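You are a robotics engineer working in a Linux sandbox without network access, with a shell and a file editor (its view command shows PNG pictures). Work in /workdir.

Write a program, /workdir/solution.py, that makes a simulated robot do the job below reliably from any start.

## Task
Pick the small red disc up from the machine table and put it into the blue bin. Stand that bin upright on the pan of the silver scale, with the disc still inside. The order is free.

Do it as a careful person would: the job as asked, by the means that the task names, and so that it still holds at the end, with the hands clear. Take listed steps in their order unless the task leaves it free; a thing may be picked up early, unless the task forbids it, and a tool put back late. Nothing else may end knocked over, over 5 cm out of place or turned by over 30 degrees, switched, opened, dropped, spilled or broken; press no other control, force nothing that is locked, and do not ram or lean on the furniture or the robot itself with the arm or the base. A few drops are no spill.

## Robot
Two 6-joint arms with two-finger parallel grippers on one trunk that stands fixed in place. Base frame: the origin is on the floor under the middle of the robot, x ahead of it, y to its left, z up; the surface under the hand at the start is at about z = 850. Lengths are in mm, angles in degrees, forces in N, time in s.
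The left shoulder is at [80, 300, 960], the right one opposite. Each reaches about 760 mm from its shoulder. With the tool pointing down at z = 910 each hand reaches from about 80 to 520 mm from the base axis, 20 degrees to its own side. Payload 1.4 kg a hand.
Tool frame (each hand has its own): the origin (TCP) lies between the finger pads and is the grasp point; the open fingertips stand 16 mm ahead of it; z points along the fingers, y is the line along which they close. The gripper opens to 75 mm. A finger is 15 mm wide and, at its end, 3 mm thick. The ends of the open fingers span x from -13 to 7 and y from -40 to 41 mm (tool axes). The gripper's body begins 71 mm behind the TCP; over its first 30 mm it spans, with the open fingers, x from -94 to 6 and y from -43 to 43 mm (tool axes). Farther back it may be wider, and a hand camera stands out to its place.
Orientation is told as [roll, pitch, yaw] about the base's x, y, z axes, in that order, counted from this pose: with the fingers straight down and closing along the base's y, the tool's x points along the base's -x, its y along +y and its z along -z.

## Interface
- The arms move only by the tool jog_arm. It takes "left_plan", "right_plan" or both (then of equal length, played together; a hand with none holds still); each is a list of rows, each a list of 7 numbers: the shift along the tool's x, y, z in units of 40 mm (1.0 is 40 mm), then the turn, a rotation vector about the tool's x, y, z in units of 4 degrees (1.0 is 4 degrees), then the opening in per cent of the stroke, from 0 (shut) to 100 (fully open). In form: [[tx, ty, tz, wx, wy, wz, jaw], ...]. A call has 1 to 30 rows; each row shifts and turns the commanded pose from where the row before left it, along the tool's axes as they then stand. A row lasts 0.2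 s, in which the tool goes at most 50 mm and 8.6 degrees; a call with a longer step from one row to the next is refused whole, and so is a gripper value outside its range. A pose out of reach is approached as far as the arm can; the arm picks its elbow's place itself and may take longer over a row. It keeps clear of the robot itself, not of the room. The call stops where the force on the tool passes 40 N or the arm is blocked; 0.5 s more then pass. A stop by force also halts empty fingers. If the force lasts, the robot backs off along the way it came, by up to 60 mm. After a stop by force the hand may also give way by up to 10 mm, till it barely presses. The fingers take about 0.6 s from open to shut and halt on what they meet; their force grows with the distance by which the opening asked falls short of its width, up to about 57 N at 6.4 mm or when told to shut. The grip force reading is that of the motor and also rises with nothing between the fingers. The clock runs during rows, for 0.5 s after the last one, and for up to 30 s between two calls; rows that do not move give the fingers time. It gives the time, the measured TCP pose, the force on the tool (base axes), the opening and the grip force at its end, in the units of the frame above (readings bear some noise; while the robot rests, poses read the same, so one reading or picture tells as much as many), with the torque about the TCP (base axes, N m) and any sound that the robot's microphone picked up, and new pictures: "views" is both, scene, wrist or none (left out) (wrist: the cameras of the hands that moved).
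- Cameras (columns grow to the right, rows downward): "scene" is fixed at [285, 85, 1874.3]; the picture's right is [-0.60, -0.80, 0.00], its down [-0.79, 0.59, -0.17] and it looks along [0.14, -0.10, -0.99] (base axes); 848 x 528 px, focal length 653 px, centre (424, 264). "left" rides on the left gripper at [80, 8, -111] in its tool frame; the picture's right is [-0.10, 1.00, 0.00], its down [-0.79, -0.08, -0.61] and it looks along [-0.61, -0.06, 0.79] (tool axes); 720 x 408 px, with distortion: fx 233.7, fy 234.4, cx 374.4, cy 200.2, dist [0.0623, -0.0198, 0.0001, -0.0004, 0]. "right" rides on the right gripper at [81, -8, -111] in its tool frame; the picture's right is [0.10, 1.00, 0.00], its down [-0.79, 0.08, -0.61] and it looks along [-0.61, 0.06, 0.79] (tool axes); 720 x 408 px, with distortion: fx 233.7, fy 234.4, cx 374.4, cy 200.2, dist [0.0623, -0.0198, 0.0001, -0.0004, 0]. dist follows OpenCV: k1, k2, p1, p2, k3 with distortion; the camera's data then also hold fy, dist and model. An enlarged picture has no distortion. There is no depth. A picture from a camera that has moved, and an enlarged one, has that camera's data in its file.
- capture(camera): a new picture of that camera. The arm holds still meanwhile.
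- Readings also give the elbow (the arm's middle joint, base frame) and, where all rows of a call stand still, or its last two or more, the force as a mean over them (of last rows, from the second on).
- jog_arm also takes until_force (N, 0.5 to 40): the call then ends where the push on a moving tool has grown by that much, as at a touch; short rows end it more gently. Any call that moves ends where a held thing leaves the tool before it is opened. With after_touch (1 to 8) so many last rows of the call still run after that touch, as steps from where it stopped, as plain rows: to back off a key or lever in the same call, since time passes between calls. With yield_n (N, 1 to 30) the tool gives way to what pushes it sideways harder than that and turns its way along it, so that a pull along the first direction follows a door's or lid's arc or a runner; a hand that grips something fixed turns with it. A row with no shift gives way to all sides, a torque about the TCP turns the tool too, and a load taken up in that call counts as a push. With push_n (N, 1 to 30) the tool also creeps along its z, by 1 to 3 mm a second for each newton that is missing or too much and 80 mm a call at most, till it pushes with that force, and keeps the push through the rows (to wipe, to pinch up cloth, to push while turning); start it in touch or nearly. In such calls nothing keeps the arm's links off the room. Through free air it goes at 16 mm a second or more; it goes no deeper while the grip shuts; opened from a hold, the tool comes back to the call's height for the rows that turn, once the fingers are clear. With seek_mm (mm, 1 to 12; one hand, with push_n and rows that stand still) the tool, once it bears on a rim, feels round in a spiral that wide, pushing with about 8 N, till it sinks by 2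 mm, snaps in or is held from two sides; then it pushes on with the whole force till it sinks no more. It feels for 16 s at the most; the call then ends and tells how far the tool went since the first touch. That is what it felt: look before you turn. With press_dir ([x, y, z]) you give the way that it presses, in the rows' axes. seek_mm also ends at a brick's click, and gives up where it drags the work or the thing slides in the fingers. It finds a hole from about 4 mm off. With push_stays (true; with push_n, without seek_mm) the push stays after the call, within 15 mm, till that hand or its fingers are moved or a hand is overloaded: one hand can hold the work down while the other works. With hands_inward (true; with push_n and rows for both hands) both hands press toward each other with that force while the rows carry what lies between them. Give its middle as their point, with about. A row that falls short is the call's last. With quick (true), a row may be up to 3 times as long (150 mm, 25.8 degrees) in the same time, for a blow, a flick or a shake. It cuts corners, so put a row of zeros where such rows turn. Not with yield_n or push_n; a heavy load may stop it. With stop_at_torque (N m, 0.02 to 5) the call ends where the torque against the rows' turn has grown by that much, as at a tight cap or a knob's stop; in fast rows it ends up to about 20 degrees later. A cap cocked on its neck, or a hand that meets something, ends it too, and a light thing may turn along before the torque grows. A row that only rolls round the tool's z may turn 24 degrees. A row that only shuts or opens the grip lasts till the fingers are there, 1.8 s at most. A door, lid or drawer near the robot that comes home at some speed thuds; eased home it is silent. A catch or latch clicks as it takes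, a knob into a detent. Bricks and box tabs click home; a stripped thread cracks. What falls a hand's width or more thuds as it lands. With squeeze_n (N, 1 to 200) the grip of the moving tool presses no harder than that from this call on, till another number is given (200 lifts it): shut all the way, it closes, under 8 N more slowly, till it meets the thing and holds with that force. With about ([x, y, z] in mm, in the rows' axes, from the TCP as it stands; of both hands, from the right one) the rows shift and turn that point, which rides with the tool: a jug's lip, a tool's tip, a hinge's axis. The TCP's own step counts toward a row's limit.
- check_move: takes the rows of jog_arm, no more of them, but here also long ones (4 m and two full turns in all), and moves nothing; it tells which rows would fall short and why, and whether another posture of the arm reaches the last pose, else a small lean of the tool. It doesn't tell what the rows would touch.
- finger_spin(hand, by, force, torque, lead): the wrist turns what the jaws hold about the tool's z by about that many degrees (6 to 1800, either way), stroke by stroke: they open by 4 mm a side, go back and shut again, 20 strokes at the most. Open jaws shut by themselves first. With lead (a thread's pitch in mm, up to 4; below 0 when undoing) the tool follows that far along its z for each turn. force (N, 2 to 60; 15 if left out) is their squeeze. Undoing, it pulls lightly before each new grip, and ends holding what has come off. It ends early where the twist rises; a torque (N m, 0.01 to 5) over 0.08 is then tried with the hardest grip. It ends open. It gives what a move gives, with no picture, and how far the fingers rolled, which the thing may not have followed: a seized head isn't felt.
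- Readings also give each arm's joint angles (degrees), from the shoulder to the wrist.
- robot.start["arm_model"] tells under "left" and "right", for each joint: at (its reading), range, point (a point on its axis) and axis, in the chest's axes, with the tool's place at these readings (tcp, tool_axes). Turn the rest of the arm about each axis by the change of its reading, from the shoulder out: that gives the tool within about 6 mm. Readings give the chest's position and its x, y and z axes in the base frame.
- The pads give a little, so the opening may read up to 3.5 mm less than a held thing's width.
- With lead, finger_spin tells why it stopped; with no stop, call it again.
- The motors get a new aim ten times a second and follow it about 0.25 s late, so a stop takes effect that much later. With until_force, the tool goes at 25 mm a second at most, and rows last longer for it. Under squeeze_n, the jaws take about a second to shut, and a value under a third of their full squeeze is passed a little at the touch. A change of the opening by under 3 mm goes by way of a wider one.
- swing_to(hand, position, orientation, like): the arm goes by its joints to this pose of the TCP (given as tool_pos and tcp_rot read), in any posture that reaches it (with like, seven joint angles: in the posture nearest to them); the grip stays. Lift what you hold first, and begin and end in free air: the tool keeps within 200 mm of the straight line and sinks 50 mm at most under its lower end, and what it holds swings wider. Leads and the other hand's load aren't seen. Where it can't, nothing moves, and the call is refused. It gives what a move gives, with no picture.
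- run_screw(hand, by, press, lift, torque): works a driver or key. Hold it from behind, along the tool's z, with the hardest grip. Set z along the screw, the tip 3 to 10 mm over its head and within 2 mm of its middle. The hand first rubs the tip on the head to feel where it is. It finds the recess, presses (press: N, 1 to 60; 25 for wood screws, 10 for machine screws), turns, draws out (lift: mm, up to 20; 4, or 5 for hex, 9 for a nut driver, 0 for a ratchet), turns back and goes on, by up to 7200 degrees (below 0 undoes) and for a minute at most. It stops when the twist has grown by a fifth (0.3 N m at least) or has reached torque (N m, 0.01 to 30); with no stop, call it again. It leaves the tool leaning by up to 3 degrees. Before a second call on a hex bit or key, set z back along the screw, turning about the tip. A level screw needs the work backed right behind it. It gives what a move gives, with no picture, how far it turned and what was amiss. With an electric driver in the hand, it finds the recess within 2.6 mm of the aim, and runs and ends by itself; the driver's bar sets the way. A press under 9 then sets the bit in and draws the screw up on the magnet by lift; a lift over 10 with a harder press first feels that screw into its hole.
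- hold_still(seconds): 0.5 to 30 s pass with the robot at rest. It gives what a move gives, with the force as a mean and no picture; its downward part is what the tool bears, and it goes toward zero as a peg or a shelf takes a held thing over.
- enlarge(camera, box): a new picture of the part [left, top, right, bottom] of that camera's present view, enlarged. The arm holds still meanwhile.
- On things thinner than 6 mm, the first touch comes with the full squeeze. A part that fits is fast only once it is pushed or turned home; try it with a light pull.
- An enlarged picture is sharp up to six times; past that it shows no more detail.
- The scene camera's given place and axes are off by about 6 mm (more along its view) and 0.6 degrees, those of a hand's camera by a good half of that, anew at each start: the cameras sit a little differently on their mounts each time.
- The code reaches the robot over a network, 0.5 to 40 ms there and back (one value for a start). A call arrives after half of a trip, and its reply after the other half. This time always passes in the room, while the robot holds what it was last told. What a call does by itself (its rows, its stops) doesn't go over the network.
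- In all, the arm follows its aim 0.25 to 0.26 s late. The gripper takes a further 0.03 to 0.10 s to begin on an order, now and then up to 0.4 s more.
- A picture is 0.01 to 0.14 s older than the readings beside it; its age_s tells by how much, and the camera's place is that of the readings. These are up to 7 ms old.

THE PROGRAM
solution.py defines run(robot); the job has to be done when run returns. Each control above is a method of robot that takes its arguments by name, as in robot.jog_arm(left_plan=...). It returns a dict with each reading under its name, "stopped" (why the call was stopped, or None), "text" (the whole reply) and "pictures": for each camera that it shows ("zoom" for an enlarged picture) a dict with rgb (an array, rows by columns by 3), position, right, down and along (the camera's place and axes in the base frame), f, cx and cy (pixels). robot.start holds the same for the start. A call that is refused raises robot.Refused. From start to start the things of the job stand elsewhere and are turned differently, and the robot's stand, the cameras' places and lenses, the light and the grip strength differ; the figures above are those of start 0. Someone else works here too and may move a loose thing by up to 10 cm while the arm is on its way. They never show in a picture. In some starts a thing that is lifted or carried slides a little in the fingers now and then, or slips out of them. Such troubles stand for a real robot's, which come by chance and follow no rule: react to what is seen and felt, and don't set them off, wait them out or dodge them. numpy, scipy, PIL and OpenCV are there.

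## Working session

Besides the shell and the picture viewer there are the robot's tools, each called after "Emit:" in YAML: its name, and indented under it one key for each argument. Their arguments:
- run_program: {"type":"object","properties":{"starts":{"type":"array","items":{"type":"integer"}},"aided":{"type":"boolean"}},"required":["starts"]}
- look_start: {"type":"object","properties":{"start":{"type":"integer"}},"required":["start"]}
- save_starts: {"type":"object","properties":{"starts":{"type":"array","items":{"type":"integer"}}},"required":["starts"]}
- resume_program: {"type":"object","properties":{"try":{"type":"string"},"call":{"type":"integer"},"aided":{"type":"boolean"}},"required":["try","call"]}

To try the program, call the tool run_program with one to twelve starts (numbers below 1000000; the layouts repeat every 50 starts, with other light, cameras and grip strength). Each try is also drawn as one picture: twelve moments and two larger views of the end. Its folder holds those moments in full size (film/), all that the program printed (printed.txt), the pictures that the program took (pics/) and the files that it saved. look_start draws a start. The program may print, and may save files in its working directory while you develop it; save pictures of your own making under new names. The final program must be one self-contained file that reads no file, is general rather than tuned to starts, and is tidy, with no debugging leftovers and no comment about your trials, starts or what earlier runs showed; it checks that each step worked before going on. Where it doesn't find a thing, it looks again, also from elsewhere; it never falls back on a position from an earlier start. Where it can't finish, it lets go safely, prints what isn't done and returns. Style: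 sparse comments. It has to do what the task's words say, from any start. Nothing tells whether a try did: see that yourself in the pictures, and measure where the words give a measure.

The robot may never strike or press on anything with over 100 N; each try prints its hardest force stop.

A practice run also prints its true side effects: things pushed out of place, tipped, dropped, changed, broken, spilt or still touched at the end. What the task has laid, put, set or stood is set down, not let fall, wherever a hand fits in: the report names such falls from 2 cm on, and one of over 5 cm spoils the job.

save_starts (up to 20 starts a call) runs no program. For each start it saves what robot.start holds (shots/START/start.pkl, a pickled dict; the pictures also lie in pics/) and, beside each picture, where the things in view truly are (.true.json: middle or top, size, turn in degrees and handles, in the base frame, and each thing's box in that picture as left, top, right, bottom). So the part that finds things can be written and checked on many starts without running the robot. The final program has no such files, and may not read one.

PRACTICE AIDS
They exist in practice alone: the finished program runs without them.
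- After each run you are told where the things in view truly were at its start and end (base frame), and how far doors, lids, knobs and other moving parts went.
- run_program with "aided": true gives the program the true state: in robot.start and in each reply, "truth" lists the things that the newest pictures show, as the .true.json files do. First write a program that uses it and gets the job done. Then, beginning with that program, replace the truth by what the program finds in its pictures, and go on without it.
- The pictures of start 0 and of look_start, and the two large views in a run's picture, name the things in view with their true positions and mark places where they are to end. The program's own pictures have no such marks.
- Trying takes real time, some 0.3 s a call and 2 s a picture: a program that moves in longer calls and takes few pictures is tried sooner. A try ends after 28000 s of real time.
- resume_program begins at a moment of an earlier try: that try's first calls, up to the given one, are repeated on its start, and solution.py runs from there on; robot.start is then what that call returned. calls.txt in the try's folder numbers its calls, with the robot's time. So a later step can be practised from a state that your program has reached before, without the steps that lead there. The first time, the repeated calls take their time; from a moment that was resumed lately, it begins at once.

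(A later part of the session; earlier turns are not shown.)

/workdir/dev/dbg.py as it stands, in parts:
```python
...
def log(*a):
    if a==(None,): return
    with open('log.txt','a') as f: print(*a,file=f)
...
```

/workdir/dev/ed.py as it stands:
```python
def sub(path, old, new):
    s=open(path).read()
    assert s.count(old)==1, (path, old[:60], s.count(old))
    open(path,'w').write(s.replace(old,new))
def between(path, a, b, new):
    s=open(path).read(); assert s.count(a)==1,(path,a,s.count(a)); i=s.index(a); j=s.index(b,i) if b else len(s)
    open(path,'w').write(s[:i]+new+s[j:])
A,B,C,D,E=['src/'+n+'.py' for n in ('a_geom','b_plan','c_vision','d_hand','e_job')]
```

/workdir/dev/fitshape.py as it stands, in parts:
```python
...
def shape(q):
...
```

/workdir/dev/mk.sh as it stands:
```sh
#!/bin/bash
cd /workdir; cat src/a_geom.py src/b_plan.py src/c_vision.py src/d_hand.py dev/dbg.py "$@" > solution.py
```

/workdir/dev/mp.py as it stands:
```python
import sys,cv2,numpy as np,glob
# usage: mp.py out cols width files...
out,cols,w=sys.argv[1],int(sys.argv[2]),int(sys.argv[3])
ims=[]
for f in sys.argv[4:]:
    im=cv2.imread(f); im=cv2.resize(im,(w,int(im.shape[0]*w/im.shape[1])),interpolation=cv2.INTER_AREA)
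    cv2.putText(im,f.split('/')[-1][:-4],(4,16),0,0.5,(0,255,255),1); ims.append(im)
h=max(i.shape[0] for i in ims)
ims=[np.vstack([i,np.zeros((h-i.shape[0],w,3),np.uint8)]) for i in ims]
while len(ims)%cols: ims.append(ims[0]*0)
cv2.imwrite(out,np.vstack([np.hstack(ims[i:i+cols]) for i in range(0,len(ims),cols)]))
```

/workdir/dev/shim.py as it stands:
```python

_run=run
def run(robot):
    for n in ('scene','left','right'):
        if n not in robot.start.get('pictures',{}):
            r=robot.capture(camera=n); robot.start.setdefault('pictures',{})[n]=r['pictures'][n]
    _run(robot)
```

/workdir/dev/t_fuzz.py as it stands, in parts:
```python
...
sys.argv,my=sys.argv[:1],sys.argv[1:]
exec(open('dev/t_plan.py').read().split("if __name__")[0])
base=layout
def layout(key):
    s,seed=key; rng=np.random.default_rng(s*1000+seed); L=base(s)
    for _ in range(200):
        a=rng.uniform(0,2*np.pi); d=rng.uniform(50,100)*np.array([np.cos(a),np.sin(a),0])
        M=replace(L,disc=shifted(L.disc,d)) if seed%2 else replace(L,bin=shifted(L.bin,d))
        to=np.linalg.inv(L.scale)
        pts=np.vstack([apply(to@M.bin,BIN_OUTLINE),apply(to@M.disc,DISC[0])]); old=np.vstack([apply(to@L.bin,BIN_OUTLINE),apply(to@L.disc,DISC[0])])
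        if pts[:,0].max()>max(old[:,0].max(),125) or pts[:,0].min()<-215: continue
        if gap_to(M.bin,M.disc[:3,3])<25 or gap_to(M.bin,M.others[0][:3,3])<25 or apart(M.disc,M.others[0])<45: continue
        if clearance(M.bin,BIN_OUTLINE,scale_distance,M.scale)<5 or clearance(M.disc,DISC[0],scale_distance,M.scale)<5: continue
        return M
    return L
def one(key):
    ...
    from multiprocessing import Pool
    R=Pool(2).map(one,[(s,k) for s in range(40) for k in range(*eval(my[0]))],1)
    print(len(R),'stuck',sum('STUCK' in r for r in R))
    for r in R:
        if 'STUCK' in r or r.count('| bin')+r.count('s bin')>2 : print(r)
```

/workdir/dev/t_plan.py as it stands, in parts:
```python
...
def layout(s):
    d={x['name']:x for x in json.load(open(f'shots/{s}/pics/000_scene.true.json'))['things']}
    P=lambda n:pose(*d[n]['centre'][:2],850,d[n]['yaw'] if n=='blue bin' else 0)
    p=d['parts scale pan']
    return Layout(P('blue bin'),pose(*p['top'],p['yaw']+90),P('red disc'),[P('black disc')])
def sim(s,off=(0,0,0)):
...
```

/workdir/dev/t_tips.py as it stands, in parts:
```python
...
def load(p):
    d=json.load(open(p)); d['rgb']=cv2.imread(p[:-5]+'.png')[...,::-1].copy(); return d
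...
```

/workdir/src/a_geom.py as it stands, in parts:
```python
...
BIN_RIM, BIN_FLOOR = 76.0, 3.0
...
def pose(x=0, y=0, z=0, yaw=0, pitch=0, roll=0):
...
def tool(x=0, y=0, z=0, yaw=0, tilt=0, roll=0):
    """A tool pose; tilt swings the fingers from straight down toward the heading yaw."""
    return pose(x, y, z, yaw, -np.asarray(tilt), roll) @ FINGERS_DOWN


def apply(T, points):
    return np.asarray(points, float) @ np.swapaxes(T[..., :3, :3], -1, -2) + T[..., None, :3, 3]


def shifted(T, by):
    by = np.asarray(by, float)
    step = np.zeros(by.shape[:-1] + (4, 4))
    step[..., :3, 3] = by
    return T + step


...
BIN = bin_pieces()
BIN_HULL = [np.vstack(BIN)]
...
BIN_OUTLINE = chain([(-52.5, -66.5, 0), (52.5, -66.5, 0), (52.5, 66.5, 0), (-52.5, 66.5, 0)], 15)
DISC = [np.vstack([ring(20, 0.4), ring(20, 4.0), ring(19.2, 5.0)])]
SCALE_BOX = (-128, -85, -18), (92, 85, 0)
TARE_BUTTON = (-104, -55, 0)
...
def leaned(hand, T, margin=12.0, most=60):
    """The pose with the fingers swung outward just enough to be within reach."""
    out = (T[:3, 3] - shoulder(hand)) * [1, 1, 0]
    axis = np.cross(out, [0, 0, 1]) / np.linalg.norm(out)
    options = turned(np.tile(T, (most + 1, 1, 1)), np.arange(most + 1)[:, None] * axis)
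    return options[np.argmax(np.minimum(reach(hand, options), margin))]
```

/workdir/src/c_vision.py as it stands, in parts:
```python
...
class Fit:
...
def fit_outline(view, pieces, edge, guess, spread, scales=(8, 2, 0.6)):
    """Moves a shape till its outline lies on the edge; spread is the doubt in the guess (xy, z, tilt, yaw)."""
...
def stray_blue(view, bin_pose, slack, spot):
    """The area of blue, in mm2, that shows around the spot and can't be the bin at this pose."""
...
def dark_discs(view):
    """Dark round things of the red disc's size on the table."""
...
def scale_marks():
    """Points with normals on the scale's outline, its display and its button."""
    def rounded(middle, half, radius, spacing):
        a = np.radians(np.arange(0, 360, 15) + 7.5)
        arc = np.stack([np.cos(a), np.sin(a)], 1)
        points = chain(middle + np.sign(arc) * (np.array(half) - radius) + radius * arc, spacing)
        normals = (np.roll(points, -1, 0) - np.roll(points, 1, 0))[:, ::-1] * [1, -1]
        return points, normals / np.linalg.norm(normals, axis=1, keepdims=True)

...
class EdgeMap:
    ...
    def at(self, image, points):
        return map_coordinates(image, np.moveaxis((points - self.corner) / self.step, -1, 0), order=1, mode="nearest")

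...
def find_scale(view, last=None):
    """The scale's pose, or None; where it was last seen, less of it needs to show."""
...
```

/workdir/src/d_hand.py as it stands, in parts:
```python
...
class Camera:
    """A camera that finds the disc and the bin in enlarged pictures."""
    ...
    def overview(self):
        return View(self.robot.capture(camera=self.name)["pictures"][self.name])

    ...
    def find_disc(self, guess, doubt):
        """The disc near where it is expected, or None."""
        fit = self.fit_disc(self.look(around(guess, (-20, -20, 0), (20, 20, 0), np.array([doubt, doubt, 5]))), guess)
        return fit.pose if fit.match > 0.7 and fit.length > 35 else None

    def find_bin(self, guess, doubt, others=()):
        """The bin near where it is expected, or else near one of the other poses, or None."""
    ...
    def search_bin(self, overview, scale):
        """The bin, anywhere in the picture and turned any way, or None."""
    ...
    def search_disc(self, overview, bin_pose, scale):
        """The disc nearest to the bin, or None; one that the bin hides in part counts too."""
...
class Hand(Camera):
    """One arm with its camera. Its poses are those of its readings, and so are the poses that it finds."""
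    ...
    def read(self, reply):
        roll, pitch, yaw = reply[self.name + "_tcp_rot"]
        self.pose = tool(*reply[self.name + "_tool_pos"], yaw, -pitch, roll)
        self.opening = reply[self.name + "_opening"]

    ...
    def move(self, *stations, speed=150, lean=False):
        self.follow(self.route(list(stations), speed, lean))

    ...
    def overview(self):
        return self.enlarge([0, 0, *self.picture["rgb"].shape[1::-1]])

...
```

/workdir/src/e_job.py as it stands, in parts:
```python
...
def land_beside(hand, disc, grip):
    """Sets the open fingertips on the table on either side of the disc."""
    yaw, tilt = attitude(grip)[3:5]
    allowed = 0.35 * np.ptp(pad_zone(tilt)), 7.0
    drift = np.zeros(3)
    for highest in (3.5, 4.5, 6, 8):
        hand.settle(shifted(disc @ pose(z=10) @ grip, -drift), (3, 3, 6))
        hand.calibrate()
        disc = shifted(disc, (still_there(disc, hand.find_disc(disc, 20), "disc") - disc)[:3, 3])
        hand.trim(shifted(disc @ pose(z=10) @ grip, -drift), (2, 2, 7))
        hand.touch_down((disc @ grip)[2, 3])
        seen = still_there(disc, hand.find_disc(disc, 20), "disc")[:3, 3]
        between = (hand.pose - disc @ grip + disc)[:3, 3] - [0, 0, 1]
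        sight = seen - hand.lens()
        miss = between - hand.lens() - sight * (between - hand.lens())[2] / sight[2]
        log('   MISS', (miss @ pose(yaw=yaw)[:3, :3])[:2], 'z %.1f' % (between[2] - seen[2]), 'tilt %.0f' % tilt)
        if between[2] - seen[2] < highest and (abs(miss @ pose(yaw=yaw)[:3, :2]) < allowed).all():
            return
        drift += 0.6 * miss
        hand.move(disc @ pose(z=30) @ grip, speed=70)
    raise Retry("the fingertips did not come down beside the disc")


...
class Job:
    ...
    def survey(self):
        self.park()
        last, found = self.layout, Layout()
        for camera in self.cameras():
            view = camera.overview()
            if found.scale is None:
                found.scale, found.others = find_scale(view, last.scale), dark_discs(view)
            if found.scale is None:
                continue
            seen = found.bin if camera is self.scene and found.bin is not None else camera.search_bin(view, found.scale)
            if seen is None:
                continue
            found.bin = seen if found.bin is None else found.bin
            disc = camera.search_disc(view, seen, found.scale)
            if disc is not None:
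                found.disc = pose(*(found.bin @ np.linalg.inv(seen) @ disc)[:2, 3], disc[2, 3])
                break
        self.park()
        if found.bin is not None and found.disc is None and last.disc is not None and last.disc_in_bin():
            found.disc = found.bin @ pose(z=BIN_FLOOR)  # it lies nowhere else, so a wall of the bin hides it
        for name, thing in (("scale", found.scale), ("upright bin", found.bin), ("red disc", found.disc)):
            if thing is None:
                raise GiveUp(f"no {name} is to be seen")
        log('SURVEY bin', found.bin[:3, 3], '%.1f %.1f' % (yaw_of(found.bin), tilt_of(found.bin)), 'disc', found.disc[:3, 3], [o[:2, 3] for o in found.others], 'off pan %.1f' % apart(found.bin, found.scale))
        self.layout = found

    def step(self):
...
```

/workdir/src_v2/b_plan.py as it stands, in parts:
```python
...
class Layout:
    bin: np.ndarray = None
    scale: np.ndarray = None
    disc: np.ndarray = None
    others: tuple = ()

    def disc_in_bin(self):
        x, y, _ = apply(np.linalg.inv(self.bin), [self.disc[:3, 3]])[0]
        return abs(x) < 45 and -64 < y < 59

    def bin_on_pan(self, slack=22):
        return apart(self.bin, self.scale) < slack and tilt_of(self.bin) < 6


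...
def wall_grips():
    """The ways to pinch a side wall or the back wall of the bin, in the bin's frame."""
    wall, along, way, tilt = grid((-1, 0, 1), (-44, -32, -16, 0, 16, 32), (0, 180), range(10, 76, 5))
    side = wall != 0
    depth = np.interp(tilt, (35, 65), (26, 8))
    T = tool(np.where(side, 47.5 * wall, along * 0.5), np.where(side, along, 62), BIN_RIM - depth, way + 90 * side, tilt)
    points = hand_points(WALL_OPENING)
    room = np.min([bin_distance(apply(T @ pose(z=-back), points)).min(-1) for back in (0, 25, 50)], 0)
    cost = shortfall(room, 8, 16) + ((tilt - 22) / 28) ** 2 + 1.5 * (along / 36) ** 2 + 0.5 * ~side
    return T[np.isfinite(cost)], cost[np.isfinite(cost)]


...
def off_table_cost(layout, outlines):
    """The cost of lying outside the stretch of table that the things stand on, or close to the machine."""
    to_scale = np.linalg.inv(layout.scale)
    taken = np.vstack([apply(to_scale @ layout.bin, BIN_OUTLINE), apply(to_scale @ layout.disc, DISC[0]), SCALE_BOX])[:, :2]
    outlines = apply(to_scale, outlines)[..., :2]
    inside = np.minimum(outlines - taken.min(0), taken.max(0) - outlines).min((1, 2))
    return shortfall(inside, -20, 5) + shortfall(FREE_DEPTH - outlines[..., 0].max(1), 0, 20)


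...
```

```bash
cd /workdir; cat > /tmp/e.py <<'EOF'
exec(open('dev/ed.py').read())
sub(B,"""    others: tuple = ()

""","""    others: tuple = ()
    table: tuple = ()  # points where things have been seen standing

    def footprints(self):
        return *apply(self.bin, BIN_OUTLINE), *apply(self.disc, DISC[0]), *apply(self.scale, SCALE_BOX)

""")
sub(B,"""    taken = np.vstack([apply(to_scale @ layout.bin, BIN_OUTLINE), apply(to_scale @ layout.disc, DISC[0]), SCALE_BOX])[:, :2]
    outlines = apply(to_scale, outlines)[..., :2]
    inside = np.minimum(outlines - taken.min(0), taken.max(0) - outlines).min((1, 2))
""","""    known, outlines = apply(to_scale, layout.table)[:, :2], apply(to_scale, outlines)[..., :2]
    inside = np.minimum(outlines - known.min(0), known.max(0) - outlines).min((1, 2))
""")
sub(B,"The cost of lying outside the stretch of table that the things stand on, or close to the machine.","The cost of lying outside the stretch of table that is known, or close to the machine.")
sub(E,"        self.layout = found\n","        self.layout = replace(found, table=last.table + found.footprints())\n")
sub(E,"hand.move(disc @ pose(z=30) @ grip, speed=70)","hand.move(leaned(hand.name, disc @ pose(z=30) @ grip, 3), speed=70)")
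sub('dev/t_plan.py',"    return Layout(P('blue bin'),pose(*p['top'],p['yaw']+90),P('red disc'),[P('black disc')])","    L=Layout(P('blue bin'),pose(*p['top'],p['yaw']+90),P('red disc'),[P('black disc')]); L.table=L.footprints(); return L")
sub('dev/t_fuzz.py',"        return M\n","        M.table=M.table+M.footprints(); return M\n")
sub('dev/t_fuzz.py',"or r.count('| bin')+r.count('s bin')>2 ","")
sub('dev/t_fuzz.py',"for s in range(40)","for s in eval(my[1])")
EOF
python /tmp/e.py; time OMP_NUM_THREADS=1 OPENBLAS_NUM_THREADS=1 python dev/t_fuzz.py 0,30,2 "[3,13,19,22,24,25,26,33,35,36,38]"
```

```text
165 stuck 0
real	5m44.615s
user	9m0.481s
sys	1m31.637s
```

```bash
cd /workdir; cp -r src src_v3; cat > dev/final.py <<'EOF'
"""Builds the clean solution.py and reports unused names."""
import ast,re,sys
text=''.join(open(f'src/{n}.py').read() for n in ('a_geom','b_plan','c_vision','d_hand','e_job'))
text=''.join(l for l in text.splitlines(True) if not re.match(r'\s*(log|keep)\(',l))
tree=ast.parse(text)
open(sys.argv[1] if len(sys.argv)>1 else 'solution.py','w').write(text)
loads={n.id for n in ast.walk(tree) if isinstance(n,ast.Name) and isinstance(n.ctx,ast.Load)}|{n.attr for n in ast.walk(tree) if isinstance(n,ast.Attribute) and isinstance(n.ctx,ast.Load)}
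for n in ast.walk(tree):
    if isinstance(n,(ast.FunctionDef,ast.ClassDef)) and n.name not in loads and n.name not in('run','__init__'): print('unused def',n.name)
    if isinstance(n,ast.alias) and (n.asname or n.name) not in loads: print('unused import',n.name)
    if isinstance(n,ast.Attribute) and isinstance(n.ctx,ast.Store) and n.attr not in loads: print('unused attr',n.attr)
    if isinstance(n,ast.FunctionDef):
        used={m.id for m in ast.walk(n) if isinstance(m,ast.Name) and isinstance(m.ctx,ast.Load)}
        for m in ast.walk(n):
            if isinstance(m,ast.Name) and isinstance(m.ctx,ast.Store) and m.id not in used and m.id!='_': print('unused local',n.name,m.id)
            if isinstance(m,ast.arg) and m.arg not in used and m.arg!='self': print('unused arg',n.name,m.arg)
for n in tree.body:
    if isinstance(n,ast.Assign):
        for m in ast.walk(n):
            if isinstance(m,ast.Name) and isinstance(m.ctx,ast.Store) and m.id not in loads: print('unused global',m.id)
import builtins
defined={n.name for n in ast.walk(tree) if isinstance(n,(ast.FunctionDef,ast.ClassDef))}|{n.id for n in ast.walk(tree) if isinstance(n,ast.Name) and isinstance(n.ctx,ast.Store)}|{n.arg for n in ast.walk(tree) if isinstance(n,ast.arg)}|{n.asname or n.name for n in ast.walk(tree) if isinstance(n,ast.alias)}|{n.name for n in ast.walk(tree) if isinstance(n,ast.ExceptHandler)}
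print('undefined',{n.id for n in ast.walk(tree) if isinstance(n,ast.Name)}-defined-set(dir(builtins)))
L=text.split('\n'); print(len(L),'lines; over 120:',[(i+1,len(l)) for i,l in enumerate(L) if len(l)>120])
EOF
python dev/final.py /tmp/final.py; awk 'length>120 {print FNR": "$0}' /tmp/final.py
```

```text
undefined set()
1366 lines; over 120: [(127, 122), (288, 123), (359, 121), (639, 126), (664, 123), (809, 123), (824, 127)]
127:     return [piece * [side, 1, 1] for piece in (wall, rim, ledge) for side in (1, -1)] + [back, back_rim, tub, label, foot]
288:     return shifted(T, np.stack(np.broadcast_arrays(x - pinch[..., 0], y - pinch[..., 1], z - corners[..., 2].min(-1)), -1))
359:     T = tool(np.where(side, 47.5 * wall, along * 0.5), np.where(side, along, 62), BIN_RIM - depth, way + 90 * side, tilt)
639:     return rounded((-18, 0), (109.3, 84.3), 18, 4), rounded((-104, 0), (12, 30), 1, 4), rounded(TARE_BUTTON[:2], (9, 9), 9, 4)
664:         return np.mean(self.at(self.field[0], points) * (nx ** 2 - ny ** 2) + self.at(self.field[1], points) * 2 * nx * ny)
809:             rough = fit_outline(view, BIN_HULL, edge, start, (doubt / 2, doubt / 4, doubt / 12, doubt / 8), (doubt / 2, 4))
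824:             fits = [fit_outline(view, BIN, edge, middle @ pose(yaw=yaw), (15, 15, 2, 30), (8, 2)) for yaw in range(0, 360, 45)]
```

```bash
cd /workdir; cat dev/t_vis.py dev/t_scale2.py; ls shots | sort -n | tr '\n' ' '; df -h . | tail -1; du -sh runs
```

```text
import time
exec(open('src/a_geom.py').read()+open('src/c_vision.py').read())
import json,pickle
np.set_printoptions(suppress=True,precision=1,linewidth=150)
tips={h:[] for h in HANDS}
for s in range(40):
    st=pickle.load(open(f'shots/{s}/start.pkl','rb')); v=View(st['pictures']['scene'])
    d={x['name']:x for x in json.load(open(f'shots/{s}/pics/000_scene.true.json'))['things']}
    t0=time.time(); g=scale_guesses(v); t1=time.time()-t0
    p=d['parts scale pan']; e=g[0][1]-[*p['top'][:2],p['yaw']+90]; e[2]=wrap(e[2])
    print(s,f'{t1:.1f}s',e,['%.2f'%a for a,b in g[:3]],end=' | ' if s%2==0 else '\n')
    for h in HANDS:
        p=dict(st['pictures'][h]); r=st[h+'_tcp_rot']; T=pose(*st[h+'_tool_pos'],r[2],r[1],r[0])@FINGERS_DOWN
        K=np.array([[p['f'],0,p['cx']-.5],[0,p['fy'],p['cy']-.5],[0,0,1]]); K2=np.array([[700,0,399.5],[0,700,299.5],[0,0,1]])
        m=cv2.initUndistortRectifyMap(K,p['dist'],None,K2,(800,600),cv2.CV_32FC1)
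        p.update(rgb=cv2.remap(p['rgb'],*m,cv2.INTER_CUBIC),f=700,cx=400,cy=300)
        t=fingertips(View(p),T,st[h+'_opening'])
        if t is not None: tips[h].append(t[:,1:].ravel())
for h in HANDS: print(h,len(tips[h]),np.mean(tips[h],0),np.std(tips[h],0), np.std(np.array(tips[h])@[1,0,-1,0]),np.std(np.array(tips[h])@[0,1,0,-1]))
exec(open('src/a_geom.py').read()+open('src/c_vision.py').read())
import json,pickle,sys
def one(s):
    st=pickle.load(open(f'shots/{s}/start.pkl','rb')); v=View(st['pictures']['scene'])
    t={x['name']:x for x in json.load(open(f'shots/{s}/pics/000_scene.true.json'))['things']}
    p=t['parts scale pan']; g=scale_guesses(v)
    e=g[0][1]-[*p['top'][:2],p['yaw']+90]
    other=max([f[0] for f in g if np.linalg.norm(f[1][:2]-g[0][1][:2])>15 or abs(wrap(f[1][2]-g[0][1][2]))>10],default=0)
    bb=blobs(v,BLUE,892); rr=[b for b in blobs(v,RED,854) if 40<b[0]<3000]
    dd=dark_discs(v); k=t.get('black disc')
    ok=k and [np.linalg.norm(d[:2,3]-k['centre'][:2])<25 for d in dd]
    return f"{s} score {g[0][0]:.2f} next {other:.2f} err {e[0]:.0f} {e[1]:.0f} {wrap(e[2]):.0f} blue {[int(b[0]) for b in bb if b[0]>1000]} red {[(int(b[0]),*b[1][:2].astype(int).tolist()) for b in rr]} dark {[int(o) for o in ok] if ok is not None else len(dd)}"
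from multiprocessing import Pool
for r in Pool(2).map(one,range(int(sys.argv[1]),int(sys.argv[2]))): print(r)
0 1 2 3 4 5 6 7 8 9 10 11 12 13 14 15 16 17 18 19 20 21 22 23 24 25 26 27 28 29 30 31 32 33 34 35 36 37 38 39 50 51 52 53 54 55 56 57 58 59 60 61 62 63 64 65 66 67 68 69 70 71 72 73 74 75 76 77 78 79 80 81 82 83 84 85 86 87 88 89 /dev/vda        252G  4.5G   77G   6% /
2.7G	runs
```

Emit:
save_starts:
  starts: [100,101,102,103,104,105,106,107,108,109,110,111,112,113,114,115,116,117,118,119]

```text
shots/100: start.pkl, pics/000_scene.true.json, pics/000_right.true.json, pics/000_left.true.json
shots/101: start.pkl, pics/000_scene.true.json, pics/000_right.true.json, pics/000_left.true.json
shots/102: start.pkl, pics/000_scene.true.json, pics/000_right.true.json, pics/000_left.true.json
shots/103: start.pkl, pics/000_scene.true.json, pics/000_right.true.json, pics/000_left.true.json
shots/104: start.pkl, pics/000_scene.true.json, pics/000_right.true.json, pics/000_left.true.json
shots/105: start.pkl, pics/000_scene.true.json, pics/000_right.true.json, pics/000_left.true.json
shots/106: start.pkl, pics/000_scene.true.json, pics/000_right.true.json, pics/000_left.true.json
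shots/107: start.pkl, pics/000_scene.true.json, pics/000_right.true.json, pics/000_left.true.json
shots/108: start.pkl, pics/000_scene.true.json, pics/000_right.true.json, pics/000_left.true.json
shots/109: start.pkl, pics/000_scene.true.json, pics/000_right.true.json, pics/000_left.true.json
shots/110: start.pkl, pics/000_scene.true.json, pics/000_right.true.json, pics/000_left.true.json
shots/111: start.pkl, pics/000_scene.true.json, pics/000_right.true.json, pics/000_left.true.json
shots/112: start.pkl, pics/000_scene.true.json, pics/000_right.true.json, pics/000_left.true.json
shots/113: start.pkl, pics/000_scene.true.json, pics/000_right.true.json, pics/000_left.true.json
shots/114: start.pkl, pics/000_scene.true.json, pics/000_right.true.json, pics/000_left.true.json
shots/115: start.pkl, pics/000_scene.true.json, pics/000_right.true.json, pics/000_left.true.json
shots/116: start.pkl, pics/000_scene.true.json, pics/000_right.true.json, pics/000_left.true.json
shots/117: start.pkl, pics/000_scene.true.json, pics/000_right.true.json, pics/000_left.true.json
shots/118: start.pkl, pics/000_scene.true.json, pics/000_right.true.json, pics/000_left.true.json
shots/119: start.pkl, pics/000_scene.true.json, pics/000_right.true.json, pics/000_left.true.json
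```

Emit:
save_starts:
  starts: [120,121,122,123,124,125,126,127,128,129,130,131,132,133,134,135,136,137,138,139]

```text
shots/120: start.pkl, pics/000_scene.true.json, pics/000_right.true.json, pics/000_left.true.json
shots/121: start.pkl, pics/000_scene.true.json, pics/000_right.true.json, pics/000_left.true.json
shots/122: start.pkl, pics/000_scene.true.json, pics/000_right.true.json, pics/000_left.true.json
shots/123: start.pkl, pics/000_scene.true.json, pics/000_right.true.json, pics/000_left.true.json
shots/124: start.pkl, pics/000_scene.true.json, pics/000_right.true.json, pics/000_left.true.json
shots/125: start.pkl, pics/000_scene.true.json, pics/000_right.true.json, pics/000_left.true.json
shots/126: start.pkl, pics/000_scene.true.json, pics/000_right.true.json, pics/000_left.true.json
shots/127: start.pkl, pics/000_scene.true.json, pics/000_right.true.json, pics/000_left.true.json
shots/128: start.pkl, pics/000_scene.true.json, pics/000_right.true.json, pics/000_left.true.json
shots/129: start.pkl, pics/000_scene.true.json, pics/000_right.true.json, pics/000_left.true.json
shots/130: start.pkl, pics/000_scene.true.json, pics/000_right.true.json, pics/000_left.true.json
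shots/131: start.pkl, pics/000_scene.true.json, pics/000_right.true.json, pics/000_left.true.json
shots/132: start.pkl, pics/000_scene.true.json, pics/000_right.true.json, pics/000_left.true.json
shots/133: start.pkl, pics/000_scene.true.json, pics/000_right.true.json, pics/000_left.true.json
shots/134: start.pkl, pics/000_scene.true.json, pics/000_right.true.json, pics/000_left.true.json
shots/135: start.pkl, pics/000_scene.true.json, pics/000_right.true.json, pics/000_left.true.json
shots/136: start.pkl, pics/000_scene.true.json, pics/000_right.true.json, pics/000_left.true.json
shots/137: start.pkl, pics/000_scene.true.json, pics/000_right.true.json, pics/000_left.true.json
shots/138: start.pkl, pics/000_scene.true.json, pics/000_right.true.json, pics/000_left.true.json
shots/139: start.pkl, pics/000_scene.true.json, pics/000_right.true.json, pics/000_left.true.json
```

```bash
cd /workdir; OMP_NUM_THREADS=1 python dev/t_scale2.py 100 140
```

```text
100 score 0.36 next 0.24 err -9 3 0 blue [15228] red [(1219, 499, 233)] dark [0, 1]
101 score 0.54 next 0.40 err -11 4 1 blue [13800] red [(1206, 477, 176)] dark [0]
102 score 0.45 next 0.31 err -7 -6 -0 blue [16941] red [(1241, 467, 220)] dark [0]
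103 score 0.53 next 0.37 err 9 -12 0 blue [15984] red [(1168, 642, 135)] dark [0, 0, 1]
104 score 0.31 next 0.24 err 2 -12 -0 blue [16962] red [(1253, 386, 110)] dark [1]
105 score 0.56 next 0.33 err 3 -18 -1 blue [13769] red [(1254, 506, 200)] dark [1]
106 score 0.25 next 0.22 err 20 181 -12 blue [14670] red [(1226, 511, -35)] dark [0, 1]
107 score 0.54 next 0.36 err -10 2 0 blue [15262] red [(1276, 571, 236)] dark [0, 0, 1]
108 score 0.20 next 0.19 err 357 -187 -2 blue [14692] red [(1194, 369, 20)] dark [0, 1]
109 score 0.51 next 0.31 err 13 -4 0 blue [15998] red [(1275, 468, 172)] dark [0, 1]
110 score 0.59 next 0.33 err 10 -9 1 blue [15368] red [(1302, 470, 237)] dark [1]
111 score 0.57 next 0.40 err -4 4 1 blue [13009] red [(1255, 388, 178)] dark [0]
112 score 0.31 next 0.21 err -9 5 -0 blue [15486] red [(1211, 575, 241)] dark [0]
113 score 0.47 next 0.30 err -3 6 1 blue [15931] red [(1293, 521, 130)] dark [0, 1]
114 score 0.44 next 0.26 err -4 9 1 blue [15892] red [(1283, 469, 208)] dark [0]
115 score 0.32 next 0.24 err 5 10 -0 blue [16175] red [(1235, 476, 150)] dark [0, 1]
116 score 0.28 next 0.22 err -5 5 0 blue [15095] red [(1265, 578, 128)] dark [0, 0, 1]
117 score 0.58 next 0.33 err 2 0 -0 blue [16377] red [(1260, 464, 248)] dark [0, 1]
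118 score 0.48 next 0.29 err 0 -12 -0 blue [13643] red [(1237, 521, 100)] dark [0, 1]
119 score 0.53 next 0.38 err -9 6 1 blue [15068] red [(1288, 631, 205)] dark [0, 1]
120 score 0.16 next 0.15 err -144 -194 -90 blue [15927] red [(1292, 518, 117)] dark [0, 1]
121 score 0.38 next 0.27 err -13 -3 -0 blue [16198] red [(1185, 438, 201)] dark []
122 score 0.50 next 0.32 err -1 -6 0 blue [16088] red [(1310, 562, 283)] dark [0, 0]
123 score 0.52 next 0.37 err -3 1 0 blue [13728] red [(1259, 491, 237)] dark [0]
124 score 0.44 next 0.29 err -9 -21 -0 blue [15610] red [(1260, 445, 159)] dark []
125 score 0.46 next 0.29 err 4 3 -1 blue [14802] red [(1241, 546, 127)] dark [0, 0, 1]
126 score 0.53 next 0.33 err -5 12 1 blue [13687] red [(1245, 583, 125)] dark [0, 1]
127 score 0.31 next 0.20 err 4 11 1 blue [15056] red [(1282, 438, 175)] dark [0]
128 score 0.51 next 0.36 err -5 2 0 blue [16155] red [(1304, 470, 313)] dark [0, 0]
129 score 0.47 next 0.28 err 15 -14 0 blue [17208] red [(1205, 557, 328)] dark [1]
130 score 0.63 next 0.41 err 0 -0 -1 blue [13838] red [(1243, 481, 248)] dark [0]
131 score 0.53 next 0.34 err -1 -1 1 blue [13179] red [(1290, 453, 214)] dark [0, 0, 1]
132 score 0.21 next 0.19 err 6 214 -72 blue [14178] red [(1246, 484, 5)] dark [0, 1, 0]
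133 score 0.53 next 0.34 err 13 -12 -0 blue [14271] red [(1277, 551, 184)] dark [0, 0, 0, 0, 1]
134 score 0.35 next 0.22 err -2 -3 0 blue [16356] red [(1227, 542, 21)] dark [1]
135 score 0.48 next 0.30 err -11 -11 0 blue [15210] red [(1312, 537, 193)] dark [1]
136 score 0.53 next 0.38 err 18 8 1 blue [15148] red [(1142, 643, 141)] dark [0]
137 score 0.26 next 0.21 err -11 191 -179 blue [13202] red [(1109, 485, 198)] dark [1]
138 score 0.36 next 0.20 err -1 -11 0 blue [15585] red [(1309, 580, 39)] dark [1]
139 score 0.35 next 0.17 err -2 3 1 blue [15051] red [(1214, 413, -94)] dark [0, 1]
```

```bash
cd /workdir; for r in runs/01[78]* runs/02*; do echo -n "$(grep -m1 '^scale' $r/log.txt | grep -o "'0\.[0-9]*'" | head -1 | tr -d "'") ${r#runs/} "; echo; done | sort -n | head -12 | tr '\n' ';'; python dev/mp.py /tmp/o.png 3 620 shots/106/pics/000_scene.png shots/120/pics/000_scene.png shots/137/pics/000_scene.png shots/108/pics/000_scene.png shots/116/pics/000_scene.png shots/124/pics/000_scene.png
```

```text
0.41 025_start87 ;0.43 017_start26 ;0.43 018_start30 ;0.44 022_start14 ;0.46 018_start39 ;0.46 020_start8 ;0.47 022_start53 ;0.47 024_start72 ;0.48 018_start34 ;0.48 018_start38 ;0.48 022_start13 ;0.49 017_start16 ;
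```

View /tmp/o.png

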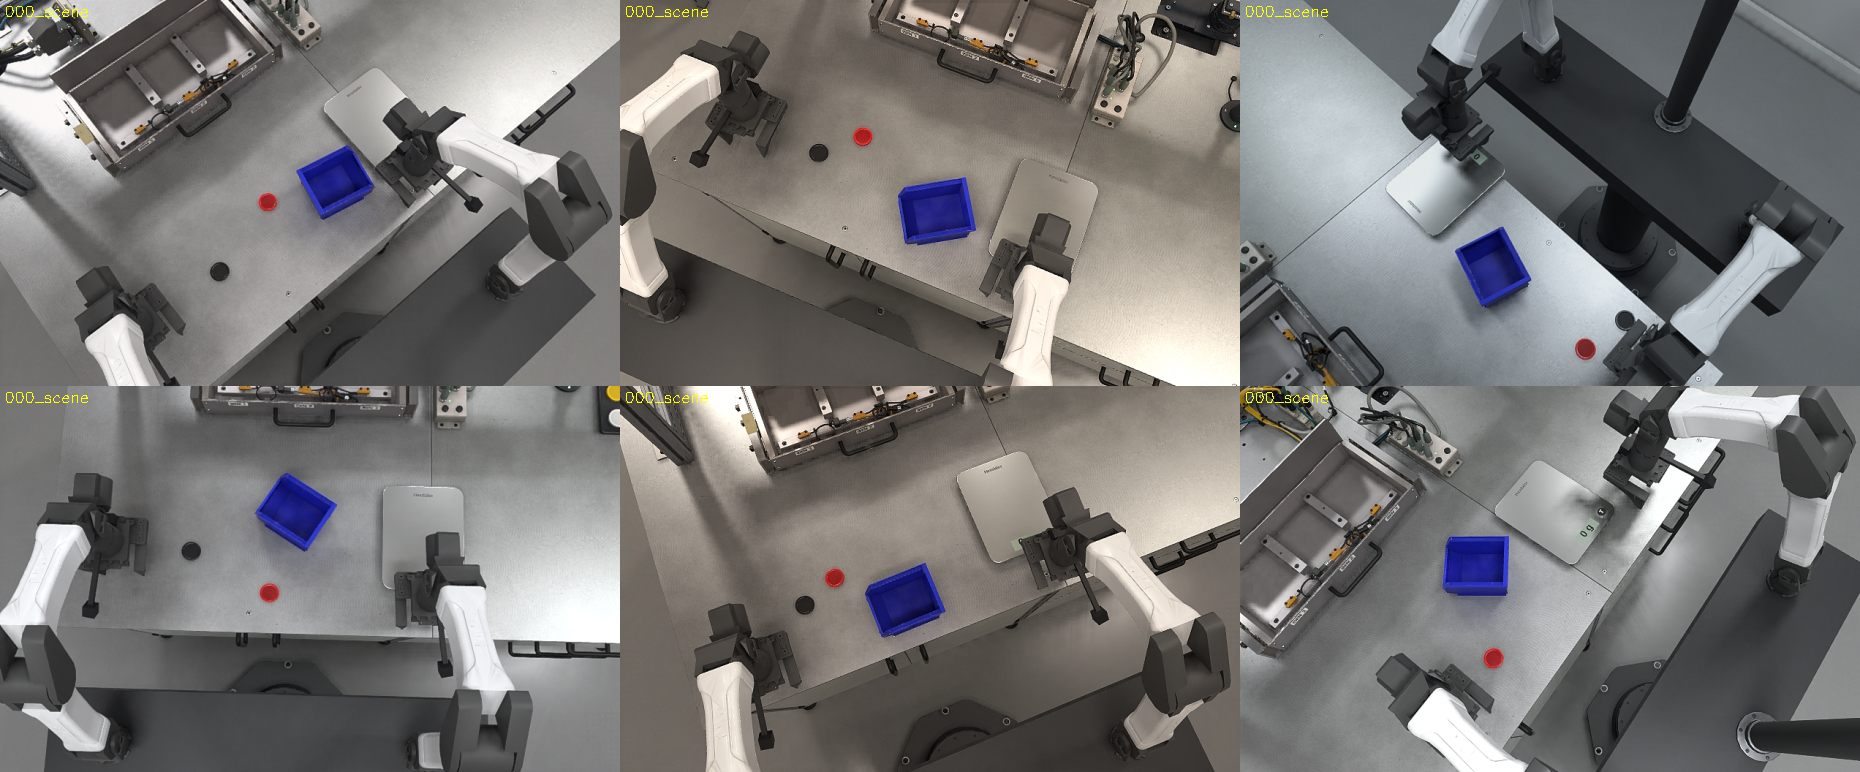

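```bash
cd /workdir; cat > /tmp/sc.py <<'EOF'
import glob,re,numpy as np
num=lambda s:[float(x) for x in re.findall(r'-?\d+\.?\d*',s)]
rows=[]
for r in sorted(glob.glob('runs/01[78]*')+glob.glob('runs/02*')):
    S=[np.array(num(l)).reshape(-1,4) for l in open(r+'/log.txt') if l.startswith('scale')]
    if not S or not len(S[0]): continue
    first=S[0][0]
    for i,s in enumerate(S[1:]):
        d=np.linalg.norm(s[:,1:3]-first[1:3],axis=1) if len(s) else []
        rows.append((s[:,0].max() if len(s) else 0,r[5:],i+1==len(S)-1,np.round(d,1),s[:,0]))
for row in sorted(rows,key=lambda r:r[0])[:12]: print(row)
print('far'); 
for row in rows:
    if len(row[3]) and max(row[3])>4: print(row)
print(len(rows), 'final min',min(r[0] for r in rows if r[2]))
EOF
python /tmp/sc.py
```

```text
(0, '017_start16', False, array([], dtype=float64), array([], dtype=float64))
(0, '017_start17', False, array([], dtype=float64), array([], dtype=float64))
(0, '017_start19', False, array([], dtype=float64), array([], dtype=float64))
(0, '017_start20', False, array([], dtype=float64), array([], dtype=float64))
(0, '017_start25', False, array([], dtype=float64), array([], dtype=float64))
(0, '017_start26', False, array([], dtype=float64), array([], dtype=float64))
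(0, '017_start5', False, array([], dtype=float64), array([], dtype=float64))
(0, '018_start30', False, array([], dtype=float64), array([], dtype=float64))
(0, '018_start32', False, array([], dtype=float64), array([], dtype=float64))
(0, '018_start35', False, array([], dtype=float64), array([], dtype=float64))
(0, '018_start39', False, array([], dtype=float64), array([], dtype=float64))
(0, '020_start0', False, array([], dtype=float64), array([], dtype=float64))
far
336 final min 0.35
```

```bash
cd /workdir; cat > /tmp/e.py <<'EOF'
exec(open('dev/ed.py').read())
sub(A,"""    return [piece * [side, 1, 1] for piece in (wall, rim, ledge) for side in (1, -1)] + [back, back_rim, tub, label, foot]
""","""    sides = [piece * [side, 1, 1] for piece in (wall, rim, ledge) for side in (1, -1)]
    return sides + [back, back_rim, tub, label, foot]
""")
sub(B,"""    return shifted(T, np.stack(np.broadcast_arrays(x - pinch[..., 0], y - pinch[..., 1], z - corners[..., 2].min(-1)), -1))
""","""    shift = np.broadcast_arrays(x - pinch[..., 0], y - pinch[..., 1], z - corners[..., 2].min(-1))
    return shifted(T, np.stack(shift, -1))
""")
sub(B,"""    depth = np.interp(tilt, (35, 65), (26, 8))
    T = tool(np.where(side, 47.5 * wall, along * 0.5), np.where(side, along, 62), BIN_RIM - depth, way + 90 * side, tilt)
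""","""    x, y = np.where(side, 47.5 * wall, along * 0.5), np.where(side, along, 62)
    T = tool(x, y, BIN_RIM - np.interp(tilt, (35, 65), (26, 8)), way + 90 * side, tilt)
""")
sub(C,"""    def rounded(middle, half, radius, spacing):""","""    def rounded(middle, half, radius):""")
sub(C,"radius * arc, spacing)","radius * arc, 4)")
sub(C,"rounded((-18, 0), (109.3, 84.3), 18, 4), rounded((-104, 0), (12, 30), 1, 4), rounded(TARE_BUTTON[:2], (9, 9), 9, 4)","rounded((-18, 0), (109.3, 84.3), 18), rounded((-104, 0), (12, 30), 1), rounded(TARE_BUTTON[:2], (9, 9), 9)")
sub(C,"""        return np.mean(self.at(self.field[0], points) * (nx ** 2 - ny ** 2) + self.at(self.field[1], points) * 2 * nx * ny)
""","""        cosine, sine = (self.at(part, points) for part in self.field)
        return np.mean(cosine * (nx ** 2 - ny ** 2) + sine * 2 * nx * ny)
""")
sub(D,"""            rough = fit_outline(view, BIN_HULL, edge, start, (doubt / 2, doubt / 4, doubt / 12, doubt / 8), (doubt / 2, 4))
""","""            rough = fit_outline(view, BIN_HULL, edge, start, doubt / np.array([2, 4, 12, 8]), (doubt / 2, 4))
""")
sub(D,"""            fits = [fit_outline(view, BIN, edge, middle @ pose(yaw=yaw), (15, 15, 2, 30), (8, 2)) for yaw in range(0, 360, 45)]
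""","""            fits = [fit_outline(view, BIN, edge, start, (15, 15, 2, 30), (8, 2))
                    for start in middle @ pose(yaw=range(0, 360, 45))]
""")
EOF
python /tmp/e.py; python dev/final.py /tmp/final.py; cat > dev/t_weird.py <<'EOF'
import pickle,warnings,traceback,numpy as np,cv2,runpy,time
G=runpy.run_path('/tmp/final.py'); globals().update({k:v for k,v in G.items() if not k.startswith('__')})
st=pickle.load(open('shots/0/start.pkl','rb')); rng=np.random.default_rng(0)
def images(shape):
    h,w=shape[:2]
    yield 'black',np.zeros(shape,np.uint8)
    yield 'white',np.full(shape,255,np.uint8)
    for n,c in(('blue',(10,10,160)),('red',(200,20,20))):
        yield n,np.tile(np.array(c,np.uint8),(h,w,1))
        im=np.full(shape,150,np.uint8)
        for _ in range(12): cv2.ellipse(im,(int(rng.integers(w)),int(rng.integers(h))),(int(rng.integers(2,70)),int(rng.integers(2,70))),0,0,360,c,-1)
        yield n+' blobs',im
    yield 'noise',cv2.resize(rng.integers(0,255,(h//12,w//12,3),dtype=np.uint8),(w,h),interpolation=cv2.INTER_NEAREST)
class R:
    start=st; Refused=KeyError
    def capture(s,camera): return {'pictures':{camera:dict(st['pictures'][camera],rgb=s.im)}}
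    def enlarge(s,camera,box):
        l,t,r,b=box; h,w=s.im.shape[:2]; assert 0<=l<r<=w and 0<=t<b<=h,box
        p=dict(st['pictures'][camera]); k=min(800/(r-l),6)
        p.update(rgb=cv2.resize(s.im[t:b,l:r],None,fx=k,fy=k),f=p['f']*k,cx=(p['cx']-l)*k,cy=(p['cy']-t)*k); return {'pictures':{'zoom':p}}
r=R(); scale=pose(600,-200,868); b=pose(500,0,850,30)
for cam in (Camera(r,'scene'),Hand(r,'left')):
    for n,im in images(st['pictures'][cam.name]['rgb'].shape):
        r.im=im; v=cam.overview(); out=[]; t=time.time()
        tests=dict(scale=lambda:find_scale(v,scale),dark=lambda:len(dark_discs(v)),sb=lambda:cam.search_bin(v,scale),sd=lambda:cam.search_disc(v,b,scale),fb=lambda:cam.find_bin(b,28),fd=lambda:cam.find_disc(pose(450,280,850),60),stray=lambda:stray_blue(v,b,12,pose(450,280,850)))
        if cam.name!='scene': tests['cal']=cam.calibrate
        for k,f in tests.items():
            try:
                x=f(); out.append(f'{k}={"pose" if isinstance(x,np.ndarray) else x if x is None else round(x)}')
            except Exception as e: out.append(f'{k} EXC {e!r}'); traceback.print_exc(limit=-2)
        print(cam.name,n,*out,'%.0fs'%(time.time()-t))
EOF
OMP_NUM_THREADS=1 python dev/t_weird.py 2>&1 | cut -c1-220
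```

```text
undefined set()
1370 lines; over 120: []
scene black scale=None dark=0 sb=None sd=None fb=None fd=None stray=0 2s
scene white scale=None dark=0 sb=None sd=None fb=None fd=None stray=0 2s
scene blue scale=None dark=0 sb=None sd=None fb=None fd=None stray=126973 3s
scene blue blobs scale=None dark=0 sb=None sd=None fb=None fd=None stray=16242 30s
scene red scale=None dark=0 sb=None sd=None fb=None fd=None stray=0 2s
scene red blobs scale=None dark=0 sb=None sd=None fb=None fd=None stray=0 2s
scene noise scale=None dark=0 sb=None sd=pose fb=None fd=None stray=8896 3s
left black scale=None dark=0 sb=None sd=None fb=None fd=None stray=0 cal=None 2s
left white scale=None dark=0 sb=None sd=None fb=None fd=None stray=0 cal=None 2s
left blue scale=None dark=0 sb=None sd=None fb=None fd=None stray=86031 cal=None 3s
left blue blobs scale=None dark=0 sb=None sd=None fb=None fd=None stray=16036 cal=None 3s
left red scale=None dark=0 sb=None sd=None fb=None fd=None stray=0 cal=None 1s
left red blobs scale=None dark=0 sb=None sd=pose fb=None fd=None stray=0 cal=None 2s
left noise scale=None dark=3 sb=None sd=pose fb=None fd=None stray=8234 cal=None 2s
```

```bash
cd /workdir; dev/mk.sh src/e_job.py dev/shim.py; python -c "import solution"
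```

```text
(no output)
```

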